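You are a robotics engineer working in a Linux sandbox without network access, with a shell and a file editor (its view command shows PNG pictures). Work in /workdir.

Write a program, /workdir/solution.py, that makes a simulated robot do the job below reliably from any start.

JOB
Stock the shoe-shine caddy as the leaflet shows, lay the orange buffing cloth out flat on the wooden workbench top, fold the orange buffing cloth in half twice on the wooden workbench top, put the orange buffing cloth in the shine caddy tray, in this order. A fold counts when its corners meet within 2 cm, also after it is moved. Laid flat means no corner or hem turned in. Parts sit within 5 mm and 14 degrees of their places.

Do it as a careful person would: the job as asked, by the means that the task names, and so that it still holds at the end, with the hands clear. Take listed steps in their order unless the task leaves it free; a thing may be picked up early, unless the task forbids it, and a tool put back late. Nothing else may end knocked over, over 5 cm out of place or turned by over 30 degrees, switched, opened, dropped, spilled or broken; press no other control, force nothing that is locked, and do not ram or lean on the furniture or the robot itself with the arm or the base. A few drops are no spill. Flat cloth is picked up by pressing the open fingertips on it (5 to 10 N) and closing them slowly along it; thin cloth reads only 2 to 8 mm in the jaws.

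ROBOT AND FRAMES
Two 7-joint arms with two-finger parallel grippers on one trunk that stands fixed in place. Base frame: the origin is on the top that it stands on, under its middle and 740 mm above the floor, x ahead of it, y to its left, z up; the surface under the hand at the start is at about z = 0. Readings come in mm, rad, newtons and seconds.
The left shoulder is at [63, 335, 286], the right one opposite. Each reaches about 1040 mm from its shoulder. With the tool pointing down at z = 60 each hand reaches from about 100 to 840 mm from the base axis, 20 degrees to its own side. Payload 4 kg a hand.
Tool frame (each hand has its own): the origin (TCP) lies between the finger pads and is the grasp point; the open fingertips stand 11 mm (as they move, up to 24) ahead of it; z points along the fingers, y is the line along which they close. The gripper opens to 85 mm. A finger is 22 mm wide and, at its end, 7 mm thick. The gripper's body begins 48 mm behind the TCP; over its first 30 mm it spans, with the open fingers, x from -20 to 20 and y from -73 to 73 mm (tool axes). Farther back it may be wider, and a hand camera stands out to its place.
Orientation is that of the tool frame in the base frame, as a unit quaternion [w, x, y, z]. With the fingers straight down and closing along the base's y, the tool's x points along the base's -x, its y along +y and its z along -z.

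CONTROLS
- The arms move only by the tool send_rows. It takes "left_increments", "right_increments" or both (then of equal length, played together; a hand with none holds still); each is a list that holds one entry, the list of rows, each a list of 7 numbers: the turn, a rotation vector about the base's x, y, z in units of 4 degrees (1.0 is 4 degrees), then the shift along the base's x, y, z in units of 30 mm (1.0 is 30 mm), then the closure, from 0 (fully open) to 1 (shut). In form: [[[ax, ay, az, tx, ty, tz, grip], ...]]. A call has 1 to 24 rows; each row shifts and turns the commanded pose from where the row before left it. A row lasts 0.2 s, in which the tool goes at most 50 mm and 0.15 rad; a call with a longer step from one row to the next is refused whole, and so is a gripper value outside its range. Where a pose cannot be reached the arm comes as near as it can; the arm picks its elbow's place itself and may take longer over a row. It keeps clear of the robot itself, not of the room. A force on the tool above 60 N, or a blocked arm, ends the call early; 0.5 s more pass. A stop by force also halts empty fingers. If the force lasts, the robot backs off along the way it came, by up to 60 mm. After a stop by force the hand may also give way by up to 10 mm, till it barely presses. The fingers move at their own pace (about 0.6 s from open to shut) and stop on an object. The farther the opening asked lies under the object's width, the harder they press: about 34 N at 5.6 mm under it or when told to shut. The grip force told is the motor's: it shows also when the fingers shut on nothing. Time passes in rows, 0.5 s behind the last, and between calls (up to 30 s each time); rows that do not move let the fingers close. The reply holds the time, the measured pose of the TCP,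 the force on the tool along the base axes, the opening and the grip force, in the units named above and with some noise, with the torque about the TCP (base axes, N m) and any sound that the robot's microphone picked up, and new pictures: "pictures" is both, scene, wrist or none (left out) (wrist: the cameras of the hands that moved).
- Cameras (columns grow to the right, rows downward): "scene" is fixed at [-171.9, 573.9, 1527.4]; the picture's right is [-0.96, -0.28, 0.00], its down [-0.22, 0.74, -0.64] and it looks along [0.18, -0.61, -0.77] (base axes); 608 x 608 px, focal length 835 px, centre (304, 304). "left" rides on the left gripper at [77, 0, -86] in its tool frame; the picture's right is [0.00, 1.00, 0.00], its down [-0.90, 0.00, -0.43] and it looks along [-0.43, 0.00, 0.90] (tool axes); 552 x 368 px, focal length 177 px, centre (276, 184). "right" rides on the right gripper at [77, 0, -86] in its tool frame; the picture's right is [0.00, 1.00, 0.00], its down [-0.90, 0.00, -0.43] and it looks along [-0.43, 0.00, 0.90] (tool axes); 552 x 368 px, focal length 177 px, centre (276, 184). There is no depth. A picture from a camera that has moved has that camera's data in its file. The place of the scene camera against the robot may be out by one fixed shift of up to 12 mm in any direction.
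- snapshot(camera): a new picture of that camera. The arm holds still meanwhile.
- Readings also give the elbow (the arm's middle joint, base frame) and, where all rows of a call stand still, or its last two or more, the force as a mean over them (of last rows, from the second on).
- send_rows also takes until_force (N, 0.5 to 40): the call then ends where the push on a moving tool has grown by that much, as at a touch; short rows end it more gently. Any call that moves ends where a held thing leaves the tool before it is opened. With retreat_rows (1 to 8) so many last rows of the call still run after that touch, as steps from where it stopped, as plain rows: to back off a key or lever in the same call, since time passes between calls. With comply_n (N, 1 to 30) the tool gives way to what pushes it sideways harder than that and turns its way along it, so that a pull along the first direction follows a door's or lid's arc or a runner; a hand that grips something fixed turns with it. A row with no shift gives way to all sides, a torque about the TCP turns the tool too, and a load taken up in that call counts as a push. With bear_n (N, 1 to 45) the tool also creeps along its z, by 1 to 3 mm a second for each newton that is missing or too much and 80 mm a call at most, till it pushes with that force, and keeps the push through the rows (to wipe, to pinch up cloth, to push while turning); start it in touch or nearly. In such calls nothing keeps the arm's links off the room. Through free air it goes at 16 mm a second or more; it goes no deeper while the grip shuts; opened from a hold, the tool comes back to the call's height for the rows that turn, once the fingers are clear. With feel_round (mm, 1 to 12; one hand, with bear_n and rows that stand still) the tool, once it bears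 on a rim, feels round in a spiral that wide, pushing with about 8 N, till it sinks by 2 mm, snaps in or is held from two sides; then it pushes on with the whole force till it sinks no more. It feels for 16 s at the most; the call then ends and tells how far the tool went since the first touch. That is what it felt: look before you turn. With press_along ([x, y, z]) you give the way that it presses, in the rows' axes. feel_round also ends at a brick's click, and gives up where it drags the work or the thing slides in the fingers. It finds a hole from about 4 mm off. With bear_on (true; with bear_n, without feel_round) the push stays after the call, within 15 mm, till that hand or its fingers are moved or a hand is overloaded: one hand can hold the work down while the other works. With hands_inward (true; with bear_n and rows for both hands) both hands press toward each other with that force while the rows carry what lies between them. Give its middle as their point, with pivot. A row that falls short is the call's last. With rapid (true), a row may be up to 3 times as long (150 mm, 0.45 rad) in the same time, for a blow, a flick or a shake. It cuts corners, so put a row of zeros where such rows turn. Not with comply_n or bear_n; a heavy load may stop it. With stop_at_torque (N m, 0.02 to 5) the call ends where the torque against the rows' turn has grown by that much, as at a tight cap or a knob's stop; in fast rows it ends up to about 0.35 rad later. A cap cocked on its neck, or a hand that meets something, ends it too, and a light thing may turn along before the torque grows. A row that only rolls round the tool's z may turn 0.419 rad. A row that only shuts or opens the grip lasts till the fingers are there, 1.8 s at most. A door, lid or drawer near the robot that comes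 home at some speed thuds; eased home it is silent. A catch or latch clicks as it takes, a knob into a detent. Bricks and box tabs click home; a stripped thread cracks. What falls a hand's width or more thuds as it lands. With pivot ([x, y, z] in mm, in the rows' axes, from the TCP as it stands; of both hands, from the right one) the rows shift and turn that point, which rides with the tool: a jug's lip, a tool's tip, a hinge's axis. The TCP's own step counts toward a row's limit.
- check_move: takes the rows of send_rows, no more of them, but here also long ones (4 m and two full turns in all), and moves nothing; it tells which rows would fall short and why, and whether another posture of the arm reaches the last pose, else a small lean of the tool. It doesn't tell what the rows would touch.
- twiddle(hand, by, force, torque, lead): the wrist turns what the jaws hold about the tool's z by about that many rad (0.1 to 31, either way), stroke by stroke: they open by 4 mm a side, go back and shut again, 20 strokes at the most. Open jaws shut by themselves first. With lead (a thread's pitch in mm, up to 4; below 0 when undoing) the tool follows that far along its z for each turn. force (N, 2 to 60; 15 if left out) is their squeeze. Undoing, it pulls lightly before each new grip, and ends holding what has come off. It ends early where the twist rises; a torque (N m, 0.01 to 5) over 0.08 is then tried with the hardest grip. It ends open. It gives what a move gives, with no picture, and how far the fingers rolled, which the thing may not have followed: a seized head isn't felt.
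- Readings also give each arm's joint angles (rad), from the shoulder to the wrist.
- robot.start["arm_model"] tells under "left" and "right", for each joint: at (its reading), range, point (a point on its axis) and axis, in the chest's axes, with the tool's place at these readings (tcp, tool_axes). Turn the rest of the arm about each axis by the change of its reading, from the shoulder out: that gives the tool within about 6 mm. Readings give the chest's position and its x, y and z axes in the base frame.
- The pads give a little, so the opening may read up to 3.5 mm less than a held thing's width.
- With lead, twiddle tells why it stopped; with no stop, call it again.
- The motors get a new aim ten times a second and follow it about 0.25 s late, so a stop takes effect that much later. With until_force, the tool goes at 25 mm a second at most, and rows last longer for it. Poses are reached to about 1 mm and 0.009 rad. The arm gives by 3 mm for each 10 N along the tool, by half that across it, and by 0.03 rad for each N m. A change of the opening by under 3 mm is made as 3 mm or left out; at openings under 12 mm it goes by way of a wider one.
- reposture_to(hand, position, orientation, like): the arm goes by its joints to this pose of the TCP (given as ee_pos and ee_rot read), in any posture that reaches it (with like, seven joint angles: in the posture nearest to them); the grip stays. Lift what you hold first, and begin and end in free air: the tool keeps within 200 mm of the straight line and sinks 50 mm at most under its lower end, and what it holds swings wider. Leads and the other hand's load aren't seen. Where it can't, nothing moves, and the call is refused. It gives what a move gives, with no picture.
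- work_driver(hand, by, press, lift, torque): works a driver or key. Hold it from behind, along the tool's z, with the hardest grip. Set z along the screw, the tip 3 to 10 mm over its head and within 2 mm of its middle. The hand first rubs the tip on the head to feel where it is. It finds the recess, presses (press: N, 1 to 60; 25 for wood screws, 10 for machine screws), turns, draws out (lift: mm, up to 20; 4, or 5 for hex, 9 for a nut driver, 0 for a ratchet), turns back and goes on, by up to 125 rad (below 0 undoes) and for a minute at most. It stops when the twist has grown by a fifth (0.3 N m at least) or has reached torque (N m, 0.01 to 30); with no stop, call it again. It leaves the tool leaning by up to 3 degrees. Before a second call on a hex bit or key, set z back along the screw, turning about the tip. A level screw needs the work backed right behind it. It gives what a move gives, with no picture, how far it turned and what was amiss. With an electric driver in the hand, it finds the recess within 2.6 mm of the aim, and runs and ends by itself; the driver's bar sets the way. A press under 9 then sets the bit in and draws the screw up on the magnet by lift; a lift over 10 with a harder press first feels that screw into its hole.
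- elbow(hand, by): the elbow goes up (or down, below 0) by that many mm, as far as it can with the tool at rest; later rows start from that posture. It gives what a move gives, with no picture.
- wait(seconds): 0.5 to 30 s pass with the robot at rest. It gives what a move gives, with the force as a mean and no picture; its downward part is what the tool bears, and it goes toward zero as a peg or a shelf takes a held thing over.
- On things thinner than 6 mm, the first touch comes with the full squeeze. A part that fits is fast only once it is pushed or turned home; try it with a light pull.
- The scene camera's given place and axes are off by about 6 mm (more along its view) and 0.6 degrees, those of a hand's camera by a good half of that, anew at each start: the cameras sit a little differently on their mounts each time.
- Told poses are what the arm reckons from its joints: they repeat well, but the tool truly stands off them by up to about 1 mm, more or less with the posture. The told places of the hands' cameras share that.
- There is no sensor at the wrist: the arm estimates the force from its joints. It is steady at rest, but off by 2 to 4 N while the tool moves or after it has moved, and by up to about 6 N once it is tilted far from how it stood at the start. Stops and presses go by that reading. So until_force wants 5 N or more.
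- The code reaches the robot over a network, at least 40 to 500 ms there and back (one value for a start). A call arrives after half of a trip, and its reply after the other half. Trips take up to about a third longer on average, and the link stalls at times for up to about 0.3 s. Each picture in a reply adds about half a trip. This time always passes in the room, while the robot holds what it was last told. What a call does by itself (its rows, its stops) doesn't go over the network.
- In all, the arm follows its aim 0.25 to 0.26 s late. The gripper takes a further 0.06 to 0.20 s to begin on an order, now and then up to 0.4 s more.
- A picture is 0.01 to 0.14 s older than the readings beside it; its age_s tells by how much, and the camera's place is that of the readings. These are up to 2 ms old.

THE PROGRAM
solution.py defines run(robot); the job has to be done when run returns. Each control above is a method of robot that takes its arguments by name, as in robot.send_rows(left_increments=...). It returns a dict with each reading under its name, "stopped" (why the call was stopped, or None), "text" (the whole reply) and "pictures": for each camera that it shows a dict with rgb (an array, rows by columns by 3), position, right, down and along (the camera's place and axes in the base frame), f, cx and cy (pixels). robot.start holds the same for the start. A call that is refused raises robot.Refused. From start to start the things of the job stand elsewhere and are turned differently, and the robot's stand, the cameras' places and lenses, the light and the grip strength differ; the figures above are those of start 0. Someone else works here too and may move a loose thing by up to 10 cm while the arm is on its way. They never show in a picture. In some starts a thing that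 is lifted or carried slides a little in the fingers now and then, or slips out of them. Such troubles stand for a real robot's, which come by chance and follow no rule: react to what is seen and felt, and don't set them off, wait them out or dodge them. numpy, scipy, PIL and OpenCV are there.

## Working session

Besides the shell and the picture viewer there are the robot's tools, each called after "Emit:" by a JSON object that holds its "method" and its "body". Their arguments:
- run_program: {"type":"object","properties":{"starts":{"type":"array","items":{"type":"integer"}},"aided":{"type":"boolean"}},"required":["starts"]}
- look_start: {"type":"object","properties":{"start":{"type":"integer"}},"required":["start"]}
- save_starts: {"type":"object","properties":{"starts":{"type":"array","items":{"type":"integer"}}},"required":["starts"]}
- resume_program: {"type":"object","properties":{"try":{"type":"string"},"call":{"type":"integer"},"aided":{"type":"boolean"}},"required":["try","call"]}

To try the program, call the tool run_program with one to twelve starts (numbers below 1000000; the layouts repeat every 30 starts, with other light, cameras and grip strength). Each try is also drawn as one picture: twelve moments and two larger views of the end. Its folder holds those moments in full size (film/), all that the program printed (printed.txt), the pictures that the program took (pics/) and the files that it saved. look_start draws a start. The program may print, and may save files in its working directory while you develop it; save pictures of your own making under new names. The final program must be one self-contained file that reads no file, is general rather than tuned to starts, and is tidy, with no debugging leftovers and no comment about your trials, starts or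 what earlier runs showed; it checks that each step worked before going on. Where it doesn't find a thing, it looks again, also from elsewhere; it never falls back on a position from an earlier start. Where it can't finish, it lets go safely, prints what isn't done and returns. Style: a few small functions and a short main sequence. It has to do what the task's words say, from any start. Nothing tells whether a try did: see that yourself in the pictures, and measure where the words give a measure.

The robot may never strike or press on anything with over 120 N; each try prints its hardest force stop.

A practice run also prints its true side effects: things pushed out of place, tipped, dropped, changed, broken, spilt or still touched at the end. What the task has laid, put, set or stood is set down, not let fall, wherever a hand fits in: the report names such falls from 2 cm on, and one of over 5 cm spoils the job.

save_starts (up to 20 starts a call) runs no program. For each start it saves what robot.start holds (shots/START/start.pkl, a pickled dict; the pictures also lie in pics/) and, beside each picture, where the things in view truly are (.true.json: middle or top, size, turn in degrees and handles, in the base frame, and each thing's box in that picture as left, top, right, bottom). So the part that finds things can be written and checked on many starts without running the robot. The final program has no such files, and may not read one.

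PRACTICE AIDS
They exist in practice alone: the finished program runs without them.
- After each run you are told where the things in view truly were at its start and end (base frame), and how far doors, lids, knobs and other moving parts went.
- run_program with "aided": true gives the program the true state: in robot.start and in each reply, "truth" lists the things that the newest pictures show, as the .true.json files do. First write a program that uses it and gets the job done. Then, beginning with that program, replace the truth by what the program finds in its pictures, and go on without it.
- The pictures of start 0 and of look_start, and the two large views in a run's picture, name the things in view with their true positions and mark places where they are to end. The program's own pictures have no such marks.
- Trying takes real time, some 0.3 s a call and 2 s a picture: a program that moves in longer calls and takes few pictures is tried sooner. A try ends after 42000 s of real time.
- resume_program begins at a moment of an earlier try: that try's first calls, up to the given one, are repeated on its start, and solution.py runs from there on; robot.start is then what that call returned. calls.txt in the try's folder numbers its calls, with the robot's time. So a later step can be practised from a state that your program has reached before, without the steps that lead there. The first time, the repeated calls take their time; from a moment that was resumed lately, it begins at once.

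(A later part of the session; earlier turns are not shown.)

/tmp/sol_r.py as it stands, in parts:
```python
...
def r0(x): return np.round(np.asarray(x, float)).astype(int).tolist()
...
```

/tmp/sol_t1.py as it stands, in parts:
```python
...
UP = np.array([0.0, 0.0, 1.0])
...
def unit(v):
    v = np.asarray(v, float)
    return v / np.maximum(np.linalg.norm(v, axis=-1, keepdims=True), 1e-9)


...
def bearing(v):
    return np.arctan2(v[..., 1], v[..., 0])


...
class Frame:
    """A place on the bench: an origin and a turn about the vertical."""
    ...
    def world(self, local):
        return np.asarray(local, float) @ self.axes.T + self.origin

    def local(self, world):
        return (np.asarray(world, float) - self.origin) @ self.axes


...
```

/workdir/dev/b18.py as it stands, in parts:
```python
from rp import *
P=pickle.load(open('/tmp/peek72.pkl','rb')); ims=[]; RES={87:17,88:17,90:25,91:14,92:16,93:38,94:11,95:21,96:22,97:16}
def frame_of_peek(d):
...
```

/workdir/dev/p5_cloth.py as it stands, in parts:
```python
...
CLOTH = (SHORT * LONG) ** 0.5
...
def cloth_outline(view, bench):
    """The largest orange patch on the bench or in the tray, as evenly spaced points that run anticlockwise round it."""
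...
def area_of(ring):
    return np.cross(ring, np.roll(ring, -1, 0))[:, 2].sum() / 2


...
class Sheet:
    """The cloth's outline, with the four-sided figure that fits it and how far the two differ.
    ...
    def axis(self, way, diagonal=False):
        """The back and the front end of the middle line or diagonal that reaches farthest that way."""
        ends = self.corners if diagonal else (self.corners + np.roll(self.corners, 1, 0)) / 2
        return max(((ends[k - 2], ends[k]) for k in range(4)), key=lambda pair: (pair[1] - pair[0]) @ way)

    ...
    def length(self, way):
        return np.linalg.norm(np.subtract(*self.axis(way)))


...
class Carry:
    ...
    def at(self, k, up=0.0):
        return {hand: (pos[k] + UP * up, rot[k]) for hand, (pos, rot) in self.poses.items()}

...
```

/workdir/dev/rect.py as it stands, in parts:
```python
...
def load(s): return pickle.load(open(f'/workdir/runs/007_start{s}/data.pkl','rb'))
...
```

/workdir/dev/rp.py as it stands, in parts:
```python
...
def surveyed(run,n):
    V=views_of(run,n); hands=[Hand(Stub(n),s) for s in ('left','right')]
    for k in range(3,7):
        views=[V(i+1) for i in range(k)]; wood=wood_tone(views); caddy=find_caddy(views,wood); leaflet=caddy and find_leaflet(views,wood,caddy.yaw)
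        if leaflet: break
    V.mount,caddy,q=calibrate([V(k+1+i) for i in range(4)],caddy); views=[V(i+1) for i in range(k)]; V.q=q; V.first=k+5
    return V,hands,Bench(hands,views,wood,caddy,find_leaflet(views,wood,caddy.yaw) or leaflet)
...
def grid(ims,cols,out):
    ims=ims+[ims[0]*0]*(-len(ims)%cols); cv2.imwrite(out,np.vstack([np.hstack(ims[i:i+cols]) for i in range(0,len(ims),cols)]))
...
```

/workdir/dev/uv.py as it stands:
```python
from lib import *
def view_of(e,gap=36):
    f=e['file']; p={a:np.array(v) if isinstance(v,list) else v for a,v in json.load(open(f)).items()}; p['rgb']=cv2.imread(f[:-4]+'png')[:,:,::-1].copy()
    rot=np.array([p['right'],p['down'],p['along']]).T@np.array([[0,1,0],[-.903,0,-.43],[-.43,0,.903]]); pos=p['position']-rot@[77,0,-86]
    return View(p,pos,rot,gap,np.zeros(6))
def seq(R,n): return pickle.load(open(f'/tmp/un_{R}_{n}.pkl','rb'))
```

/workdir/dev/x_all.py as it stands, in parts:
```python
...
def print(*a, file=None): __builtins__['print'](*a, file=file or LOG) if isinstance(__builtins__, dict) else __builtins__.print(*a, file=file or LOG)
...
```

View /tmp/a.png

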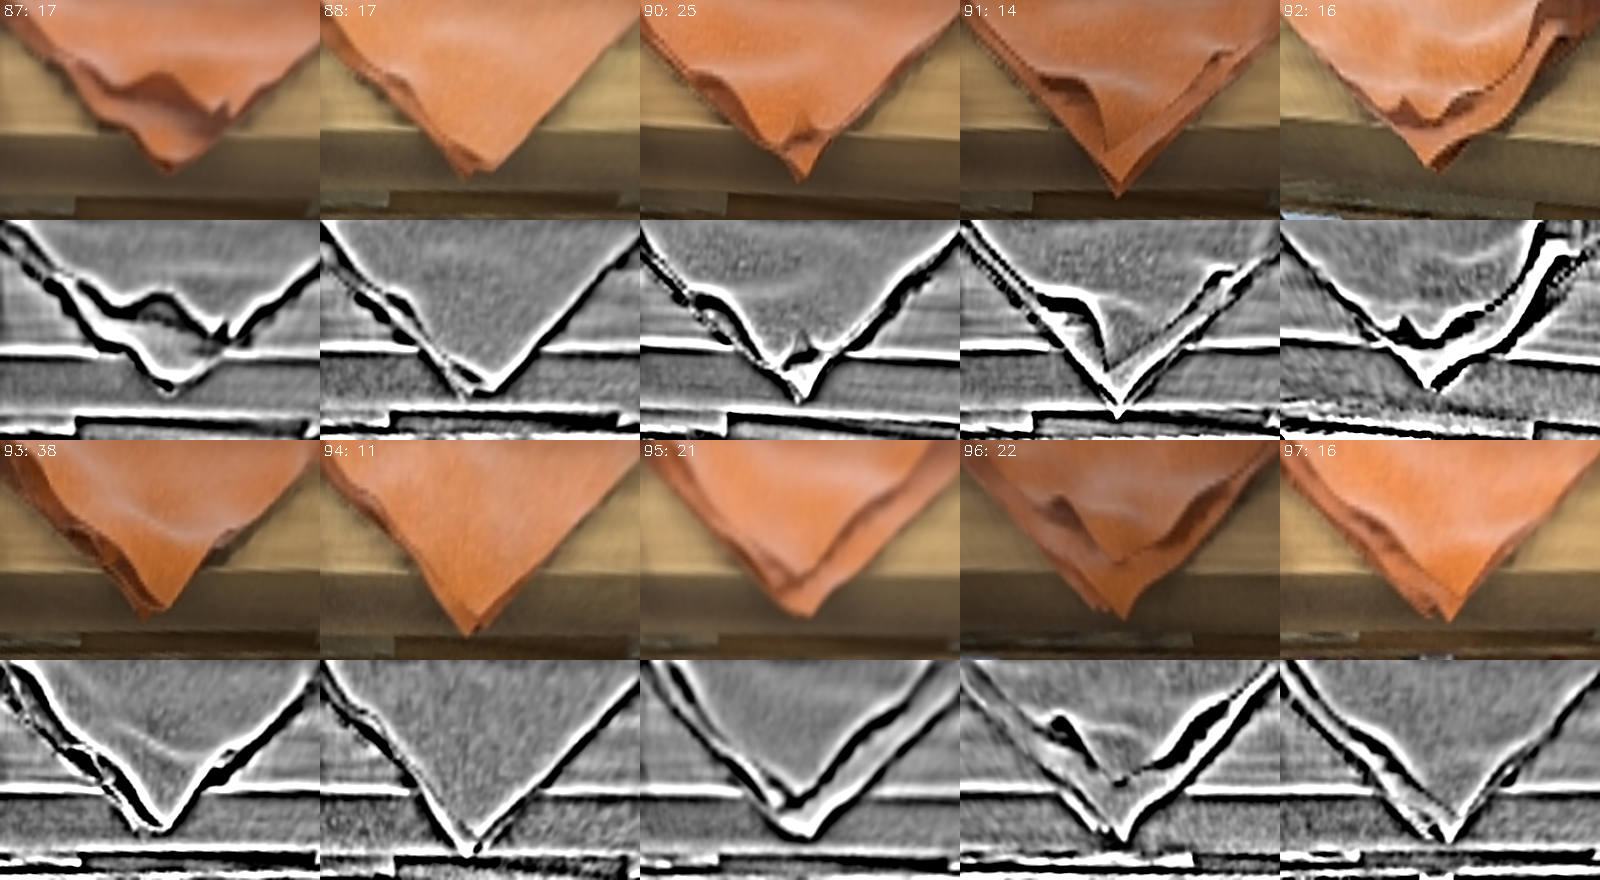

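View /tmp/b.png

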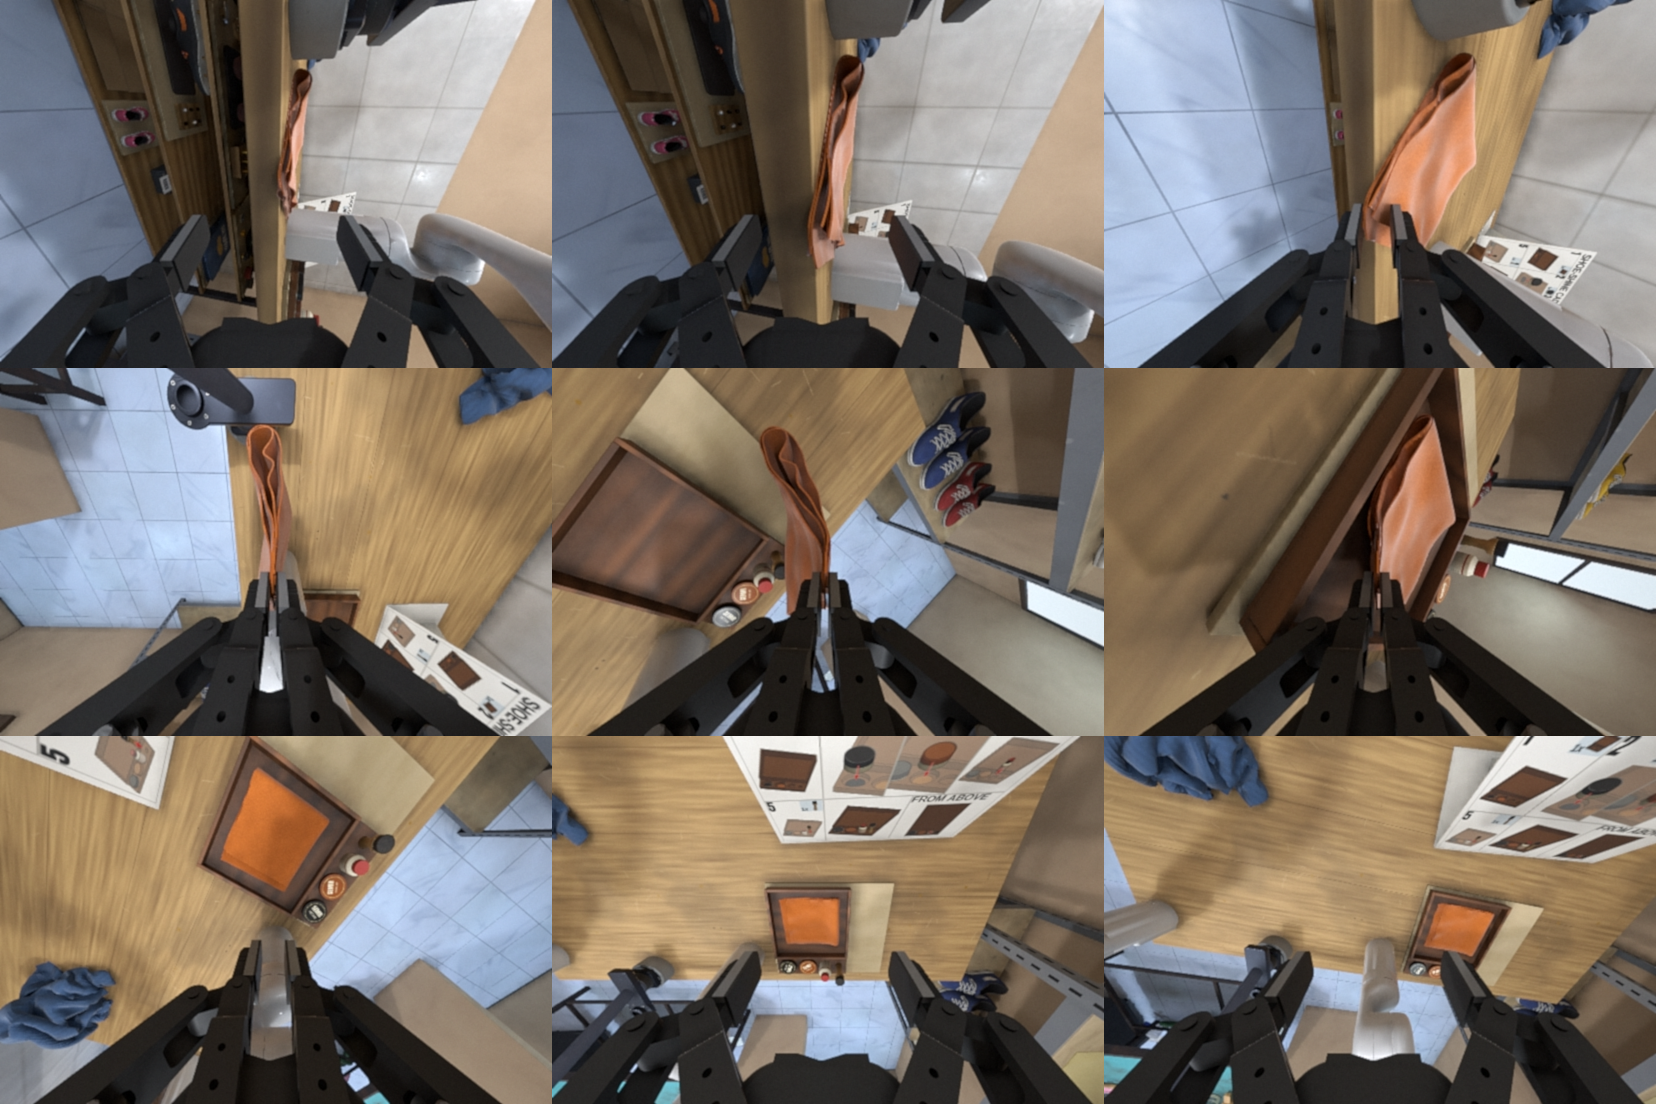

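```bash
cd /workdir/dev; cat x_note.py | head -70; cat > b19.py <<'E'
from uv import *
for run in ('056','057','058'):
  for d in sorted(glob.glob(f'/workdir/runs/{run}_start*')):
    try: D=pickle.load(open(d+'/data.pkl','rb'))[0]
    except Exception: continue
    for i,e in enumerate(D):
        if e['tag']=='f2':
            p=[x for x in D[:i] if x['tag']=='slid'][-1]; K0,K1=p['K'],e['K']; S0,S1=Sheet(p['ring']),Sheet(e['ring']); out=unit(S0.middle-S1.middle); back,front=S0.axis(out); F=Frame(*back[:2],bearing(front-back))
            a,b=F.local(K0),F.local(K1); o=np.argsort(a[:,0]); o=np.r_[o[:2][np.argsort(b[o[:2],2])],o[2:][np.argsort(b[o[2:],2])]]
            print(d[-11:],'far before',r0(a[o[:2],0]),'after',r0(b[o,0]),'z',r0(b[o,2]),'y',r0(b[o,1]-a[o[0],1]),'seen back',r0(F.local(S1.axis(out)[0])[0]),'len',r0(S1.length(out)))
E
python3 b19.py
cat > b20.py <<'E'
from rp import *
from uv import seq
from multiprocessing import Pool
def work(n):
    V,hands,b=surveyed('072',n); D=seq('072',n); i0=max(j for j,e in enumerate(D) if area_of(e['ring'])/CLOTH**2>.8); vs=[V(V.files.index(e['file'])+1,36) for e in D[i0+1:]]; SS=[Sheet(cloth_outline(v,b)) for v in vs]
    m=sum(s.sides.max()>220 for s in SS); S0,S1=SS[m-1],SS[m]; out=unit(S0.middle-S1.middle); back,front=S0.axis(out); F=Frame(*back[:2],bearing(front-back))
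    _,pos,rot=pickle.load(open('/tmp/peek72.pkl','rb'))[n]['views'][2]; o=F.local(pos+24*rot[:,2])[0]+18; W=[s for s in SS[:m] if b.brink.local(s.axis(out)[1])[0]<0][-1]; L=max(W.length(out),W.length(np.cross(UP,out)))
    X=F.world([[(x,y,5) for x in np.arange(-40,170,.66)] for y in np.arange(-95,95,.66)]); v=vs[m]; im=v.at(v.picture['rgb'],X)[:,:,::-1].copy(); cv2.putText(im,str(n),(3,15),0,.5,(255,255,255),1); im[::6,61]=255
    return im,f'{n} L {L:.0f} grip at {o:.0f} depth {L-o:.0f} seen front {np.linalg.norm(front-back):.0f} packet back {r0(F.local(S1.corners)[np.argsort(F.local(S1.corners)[:,0]),:2])}'
R=Pool(4).map(work,(87,88,90,91,92,93,94,95,96,97)); grid([r[0] for r in R],5,'/tmp/a.png'); print(*[r[1] for r in R],sep='\n')
E
python3 b20.py
```

```text
V = {}; NPIC = [0]; STAGE = ['flat']; CTX = {}
def spread_of(K): return round(max(np.linalg.norm(a - b) for a, b in combinations(K, 2)))
def true_cloth(): c = SPY[0].T['orange buffing cloth']; return c, np.array(c['own_corners'], float)
def keep(v): return (v.picture, v.pos, v.rot, v.gap)
def peek(tag, point, outward, z=55):
    hands, bench = CTX['hands'], CTX['bench']; r = hands[1]; r.opening = OPEN
    pos, rot, room = r.eased(at_height(point - 5 * outward, z), pointing(bearing(-outward), 0.5), bench.solids)
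    if room > 5 and travel(r, (pos, rot), bench.solids):
        v = r.look(); DATA.append(dict(tag=tag, t=SPY[0].t, K=true_cloth()[1], views=[keep(v)]))
    rise([r], bench.solids)
def note(tag, x, *more):
    spy = SPY[0]
    if tag in ('parts', 'close', 'near', 'held', 'down', 'felt', 'plan'): return note_stock(tag, x, *more)
    if tag == 'tip':
        K = true_cloth()[1]; j = np.linalg.norm(K - x, axis=1).argmin(); DATA.append(dict(tag='tip', t=spy.t, K=K, corner=x, more=more[1:], views=[keep(more[0])]))
        return log('  tip', round(spy.t), j, 'true', r0(K[j, 2]), 'in', r0(np.linalg.norm((K[j] - x)[:2])), 'est, width', r1(more[1:]))
    if tag == 'tend':
        if not more[0]: return
        K = true_cloth()[1]; tag, more = 'flat', [''.join('nu'[int(x.heights[k] > more[1])] + str(np.linalg.norm(K - x.corners[k], axis=1).argmin()) for k in more[0])]
    if tag == 'brink': return log(tag, r1(x), r1(more))
    if tag == 'leaflet':
        t = spy.T['caddy leaflet']; f = lambda F: (*r0(F.origin[:2]), r0(np.degrees(wrapped(F.yaw))))
        return log(tag, round(spy.t), 'seen', f(x), 'expected', f(more[0]), 'true', r0(t['centre'][:2]), t['yaw'])
    if tag == 'caddy':
        t = spy.T['wooden shine caddy']; return log(tag, round(spy.t), r1(x.world(WELLS[[0, 3]]) - more[0].world(WELLS[[0, 3]])), round(more[1], 2), r1(x.origin[:2] - t['centre'][:2]))
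    if tag == 'at':
        h = CTX['hands'][1]; v = h.look(); K = true_cloth()[1]; DATA.append(dict(tag='at', stage=x, t=spy.t, K=K, views=[keep(v)]))
        return log('  at', x, r0(more[0].local(h.pos + 24 * h.rot[:, 2])), r0(more[0].local(K)), spread_of(K), h.gap)
    if tag == 'wipe':
        inward, h, n = more; v = h.look() if n else None; c, K = true_cloth(); j = np.linalg.norm(K - x, axis=1).argmin(); q = K[j] - at_height(x, 0)
        DATA.append(dict(tag='wipe%d' % n, t=spy.t, K=K, corner=x, inward=inward, views=[keep(v)] if n else [])); CTX.setdefault('w', []).append(r0([q @ inward, q @ np.cross(UP, inward), q[2]]))
        if n == 2: log('  wipe', h.side[0], j, *CTX.pop('w'), 'gap', h.gap)
        return
    if isinstance(x, Carry):
        hs = list(x.poses); r = CTX['hands'][1]; see = False; v = r.look() if see else None; c, K = true_cloth(); tips = np.array([h.pos + tip_ahead(h.gap) * h.rot[:, 2] for h in hs])
        DATA.append(dict(tag=tag, stage=STAGE[0], t=spy.t, K=K, open=c['lies_open'], tips=tips, gaps=[h.gap for h in hs], lane=[*x.lane.origin[:2], x.lane.yaw], V=dict(V), info=getattr(x, 'info', None), views=[keep(v)] if see else []))
        if tag == 'carry': log(f'  carry t{spy.t:.0f}', ''.join(h.side[0] for h in hs), 'lane', r0(CTX['bench'].caddy.local(x.lane.origin)[:2]), r0(np.degrees(wrapped(x.lane.yaw - CTX['bench'].caddy.yaw))), 'm', round(x.merit), *getattr(x, 'info', {}).values(), 'gaps', [h.gap for h in hs])
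        return
    c, K = true_cloth(); NPIC[0] += 1; pic = spy.last['pictures']['right']; r = CTX['hands'][1]; W = View(pic, r.pos, r.rot, r.gap, r.mount)
    DATA.append(dict(tag=tag, t=spy.t, K=K, ring=x.ring, open=c['lies_open'], top=c['top_z'], how=more[0] if tag == 'flat' else tag, V=dict(V), views=[keep(W)]))
    CTX['share'] = x.share; ctr = x.middle; n = 260; k = 1.9 if x.share > 0.35 or tag == 'flat' else 1.1
    I, J = np.meshgrid(np.arange(n), np.arange(n)); X = np.stack([(I - n / 2) * k, (n / 2 - J) * k, I * 0 + 20 * (tag == 'f3')], -1) @ CTX['bench'].caddy.axes.T + ctr
    im = sample(pic['rgb'], W.project(X))[:, :, ::-1].copy()
    for q in (K - ctr) @ CTX['bench'].caddy.axes: cv2.circle(im, (int(round(n / 2 + q[0] / k)), int(round(n / 2 - q[1] / k))), 2, (255, 0, 0), -1)
    cv2.putText(im, f'{NPIC[0]}{more[0] if tag == "flat" else tag} ' + (f'{c["lies_open"]}' if tag in ('flat', 'f1') else f'{spread_of(K)}'), (4, 252), 0, .7, (255, 255, 255), 2); cv2.imwrite(f'top_{NPIC[0]:02d}{tag}.png', im)
    t = f'{NPIC[0]} {more[0] if tag == "flat" else tag} t{spy.t:.0f} share {x.share:.2f} ' + (f'sides {r0(x.sides)} blunt {r0(x.blunt)} rag {x.ragged.max():.0f} ' if x.share > 0.8 or tag != 'flat' else '') + f'| open {c["lies_open"]} top {c["top_z"]:.0f}'
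    if tag == 'flat': log(t, r0(np.linalg.norm(K - np.roll(K, -1, 0), axis=1)), r0(K[:, 2]) if x.share > 0.8 else '')
    else: L = more[0].local(K); log(t, r0(L), 'spread', spread_of(K) if x.share < 0.4 else sorted(round(np.linalg.norm(a - b)) for a, b in combinations(K, 2))[:2])
    vary()
def dump():
    if 'bench' in CTX: b = CTX['bench']; pickle.dump((DATA, CTX['hands'][1].mount, b.wood, [*b.caddy.origin[:2], b.caddy.yaw]), open('data.pkl', 'wb'))
/056_start9 far before [-2, 1] after [-3, -2, -4, -3] z [1, 6, 8, 14] y [0, -8, -10, 1] seen back -5 len 147
057_start32 far before [10, 5] after [8, 3, 58, 2] z [1, 5, 3, 6] y [-1, 0, -63, -1] seen back -3 len 158
057_start33 far before [-3, 0] after [-3, 0, -12, -10] z [1, 2, 5, 12] y [0, 5, 0, -6] seen back -13 len 147
057_start34 far before [3, -1] after [-2, -6, -3, -11] z [4, 6, 7, 16] y [4, 7, 9, 2] seen back -9 len 159
057_start36 far before [0, 1] after [-1, 0, -4, -5] z [2, 4, 5, 8] y [1, 1, 1, -2] seen back -10 len 146
057_start42 far before [1, 3] after [-16, -18, 164, -24] z [1, 3, 1, 7] y [-4, -3, 40, -15] seen back -13 len 184
/057_start8 far before [1, 1] after [1, 1, -9, -7] z [1, 3, 5, 14] y [0, -1, 0, 5] seen back -11 len 157
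058_start35 far before [1, 44] after [-3, 42, -6, -7] z [1, 1, 3, 8] y [-1, -55, 0, -6] seen back -5 len 157
058_start37 far before [3, 0] after [-27, -30, 22, -4] z [8, 10, 3, 14] y [-5, -4, -55, -2] seen back -25 len 155
058_start43 far before [6, -3] after [-1, -5, -4, 3] z [2, 3, 4, 15] y [-3, -8, -5, -4] seen back -6 len 158
058_start44 far before [-1, -2] after [-4, -6, -1, -4] z [1, 3, 4, 10] y [-2, 1, 4, 2] seen back -4 len 144
058_start45 far before [0, 14] after [-2, 11, -5, -5] z [1, 2, 19, 19] y [-1, -3, -4, 1] seen back -7 len 148
058_start45 far before [4, 6] after [1, 1, -3, 1] z [1, 1, 13, 15] y [-1, 3, -10, 5] seen back -3 len 146
058_start46 far before [1, 3] after [-1, 0, -1, 11] z [1, 3, 5, 7] y [0, 1, 2, -3] seen back -3 len 146
058_start47 far before [7, 1] after [6, 0, -2, -4] z [2, 4, 6, 11] y [0, 2, 4, -1] seen back -5 len 158
058_start48 far before [1, -2] after [-1, -3, 2, -1] z [1, 9, 9, 10] y [1, 3, -1, -3] seen back -1 len 146
058_start52 far before [-1, 4] after [-1, 0, -1, 5] z [1, 1, 6, 8] y [0, 4, 1, -5] seen back -2 len 144
058_start54 far before [1, 6] after [0, 2, -9, -11] z [1, 3, 9, 11] y [1, 0, 1, -6] seen back -11 len 160
058_start59 far before [-2, 4] after [-2, -2, 26, -28] z [1, 2, 11, 62] y [1, 2, -27, -43] seen back -60 len 140
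058_start62 far before [11, 7] after [10, 3, -9, -2] z [3, 5, 6, 17] y [1, 18, 14, 16] seen back -8 len 159
87 L 293 grip at 273 depth 20 seen front 276 packet back [[-15, 77], [-14, -77], [130, 78], [133, -83]]
88 L 292 grip at 292 depth -1 seen front 292 packet back [[-11, 78], [-5, -75], [149, 74], [151, -73]]
90 L 291 grip at 272 depth 18 seen front 277 packet back [[-11, -80], [-9, 79], [135, -75], [138, 86]]
91 L 313 grip at 293 depth 20 seen front 304 packet back [[-10, 73], [-8, -77], [143, 77], [147, -71]]
92 L 318 grip at 296 depth 22 seen front 313 packet back [[-10, 74], [-5, -74], [151, -73], [151, 75]]
93 L 294 grip at 276 depth 18 seen front 289 packet back [[-10, 78], [-9, -78], [138, -77], [138, 84]]
94 L 295 grip at 276 depth 19 seen front 283 packet back [[-6, -79], [-3, 80], [138, 83], [143, -77]]
95 L 313 grip at 294 depth 19 seen front 302 packet back [[-24, 69], [-14, -76], [135, 79], [140, -69]]
96 L 316 grip at 298 depth 18 seen front 312 packet back [[-10, -76], [-8, 74], [143, -76], [150, 74]]
97 L 292 grip at 270 depth 22 seen front 277 packet back [[-10, 77], [-6, -72], [138, 82], [140, -78]]
```

View /tmp/a.png

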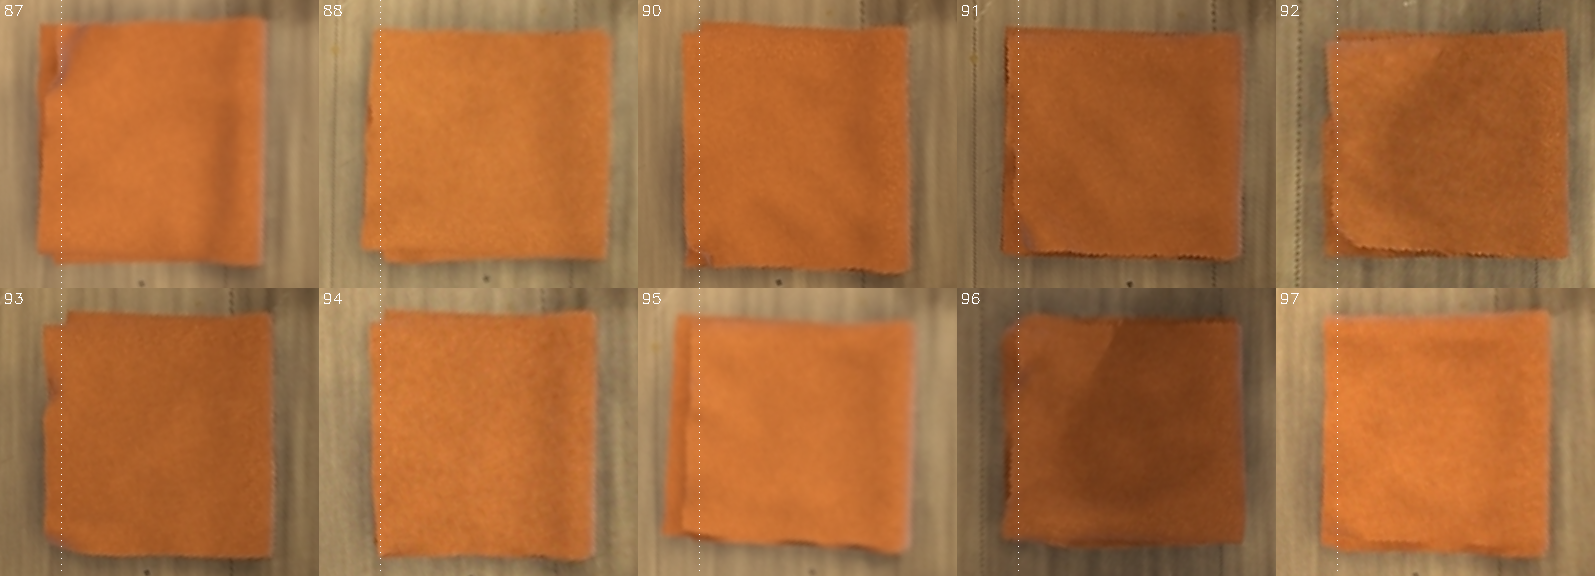

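```bash
cd /workdir; wc -l dev/p*.py; cat dev/mkf.sh
```

```text
    18 dev/p0_head.py
   177 dev/p1_view.py
   314 dev/p2_arm.py
   365 dev/p3_find.py
   277 dev/p4_stock.py
    67 dev/p4b_leaflet.py
   803 dev/p5_cloth.py
    45 dev/p6_main.py
    13 dev/pics.py
  2079 total
#!/bin/bash
# the clean build
cd /workdir/dev; cat p0_head.py p1_view.py p2_arm.py p3_find.py p4_stock.py p4b_leaflet.py p5_cloth.py p6_main.py | grep -vE "^\s*note\(" | python3 -c "
import re,sys; sys.stdout.write(re.sub(r'\n{4,}', '\n\n\n', sys.stdin.read()))" > ../solution.py; python3 -m py_compile ../solution.py; wc -l ../solution.py; date
```

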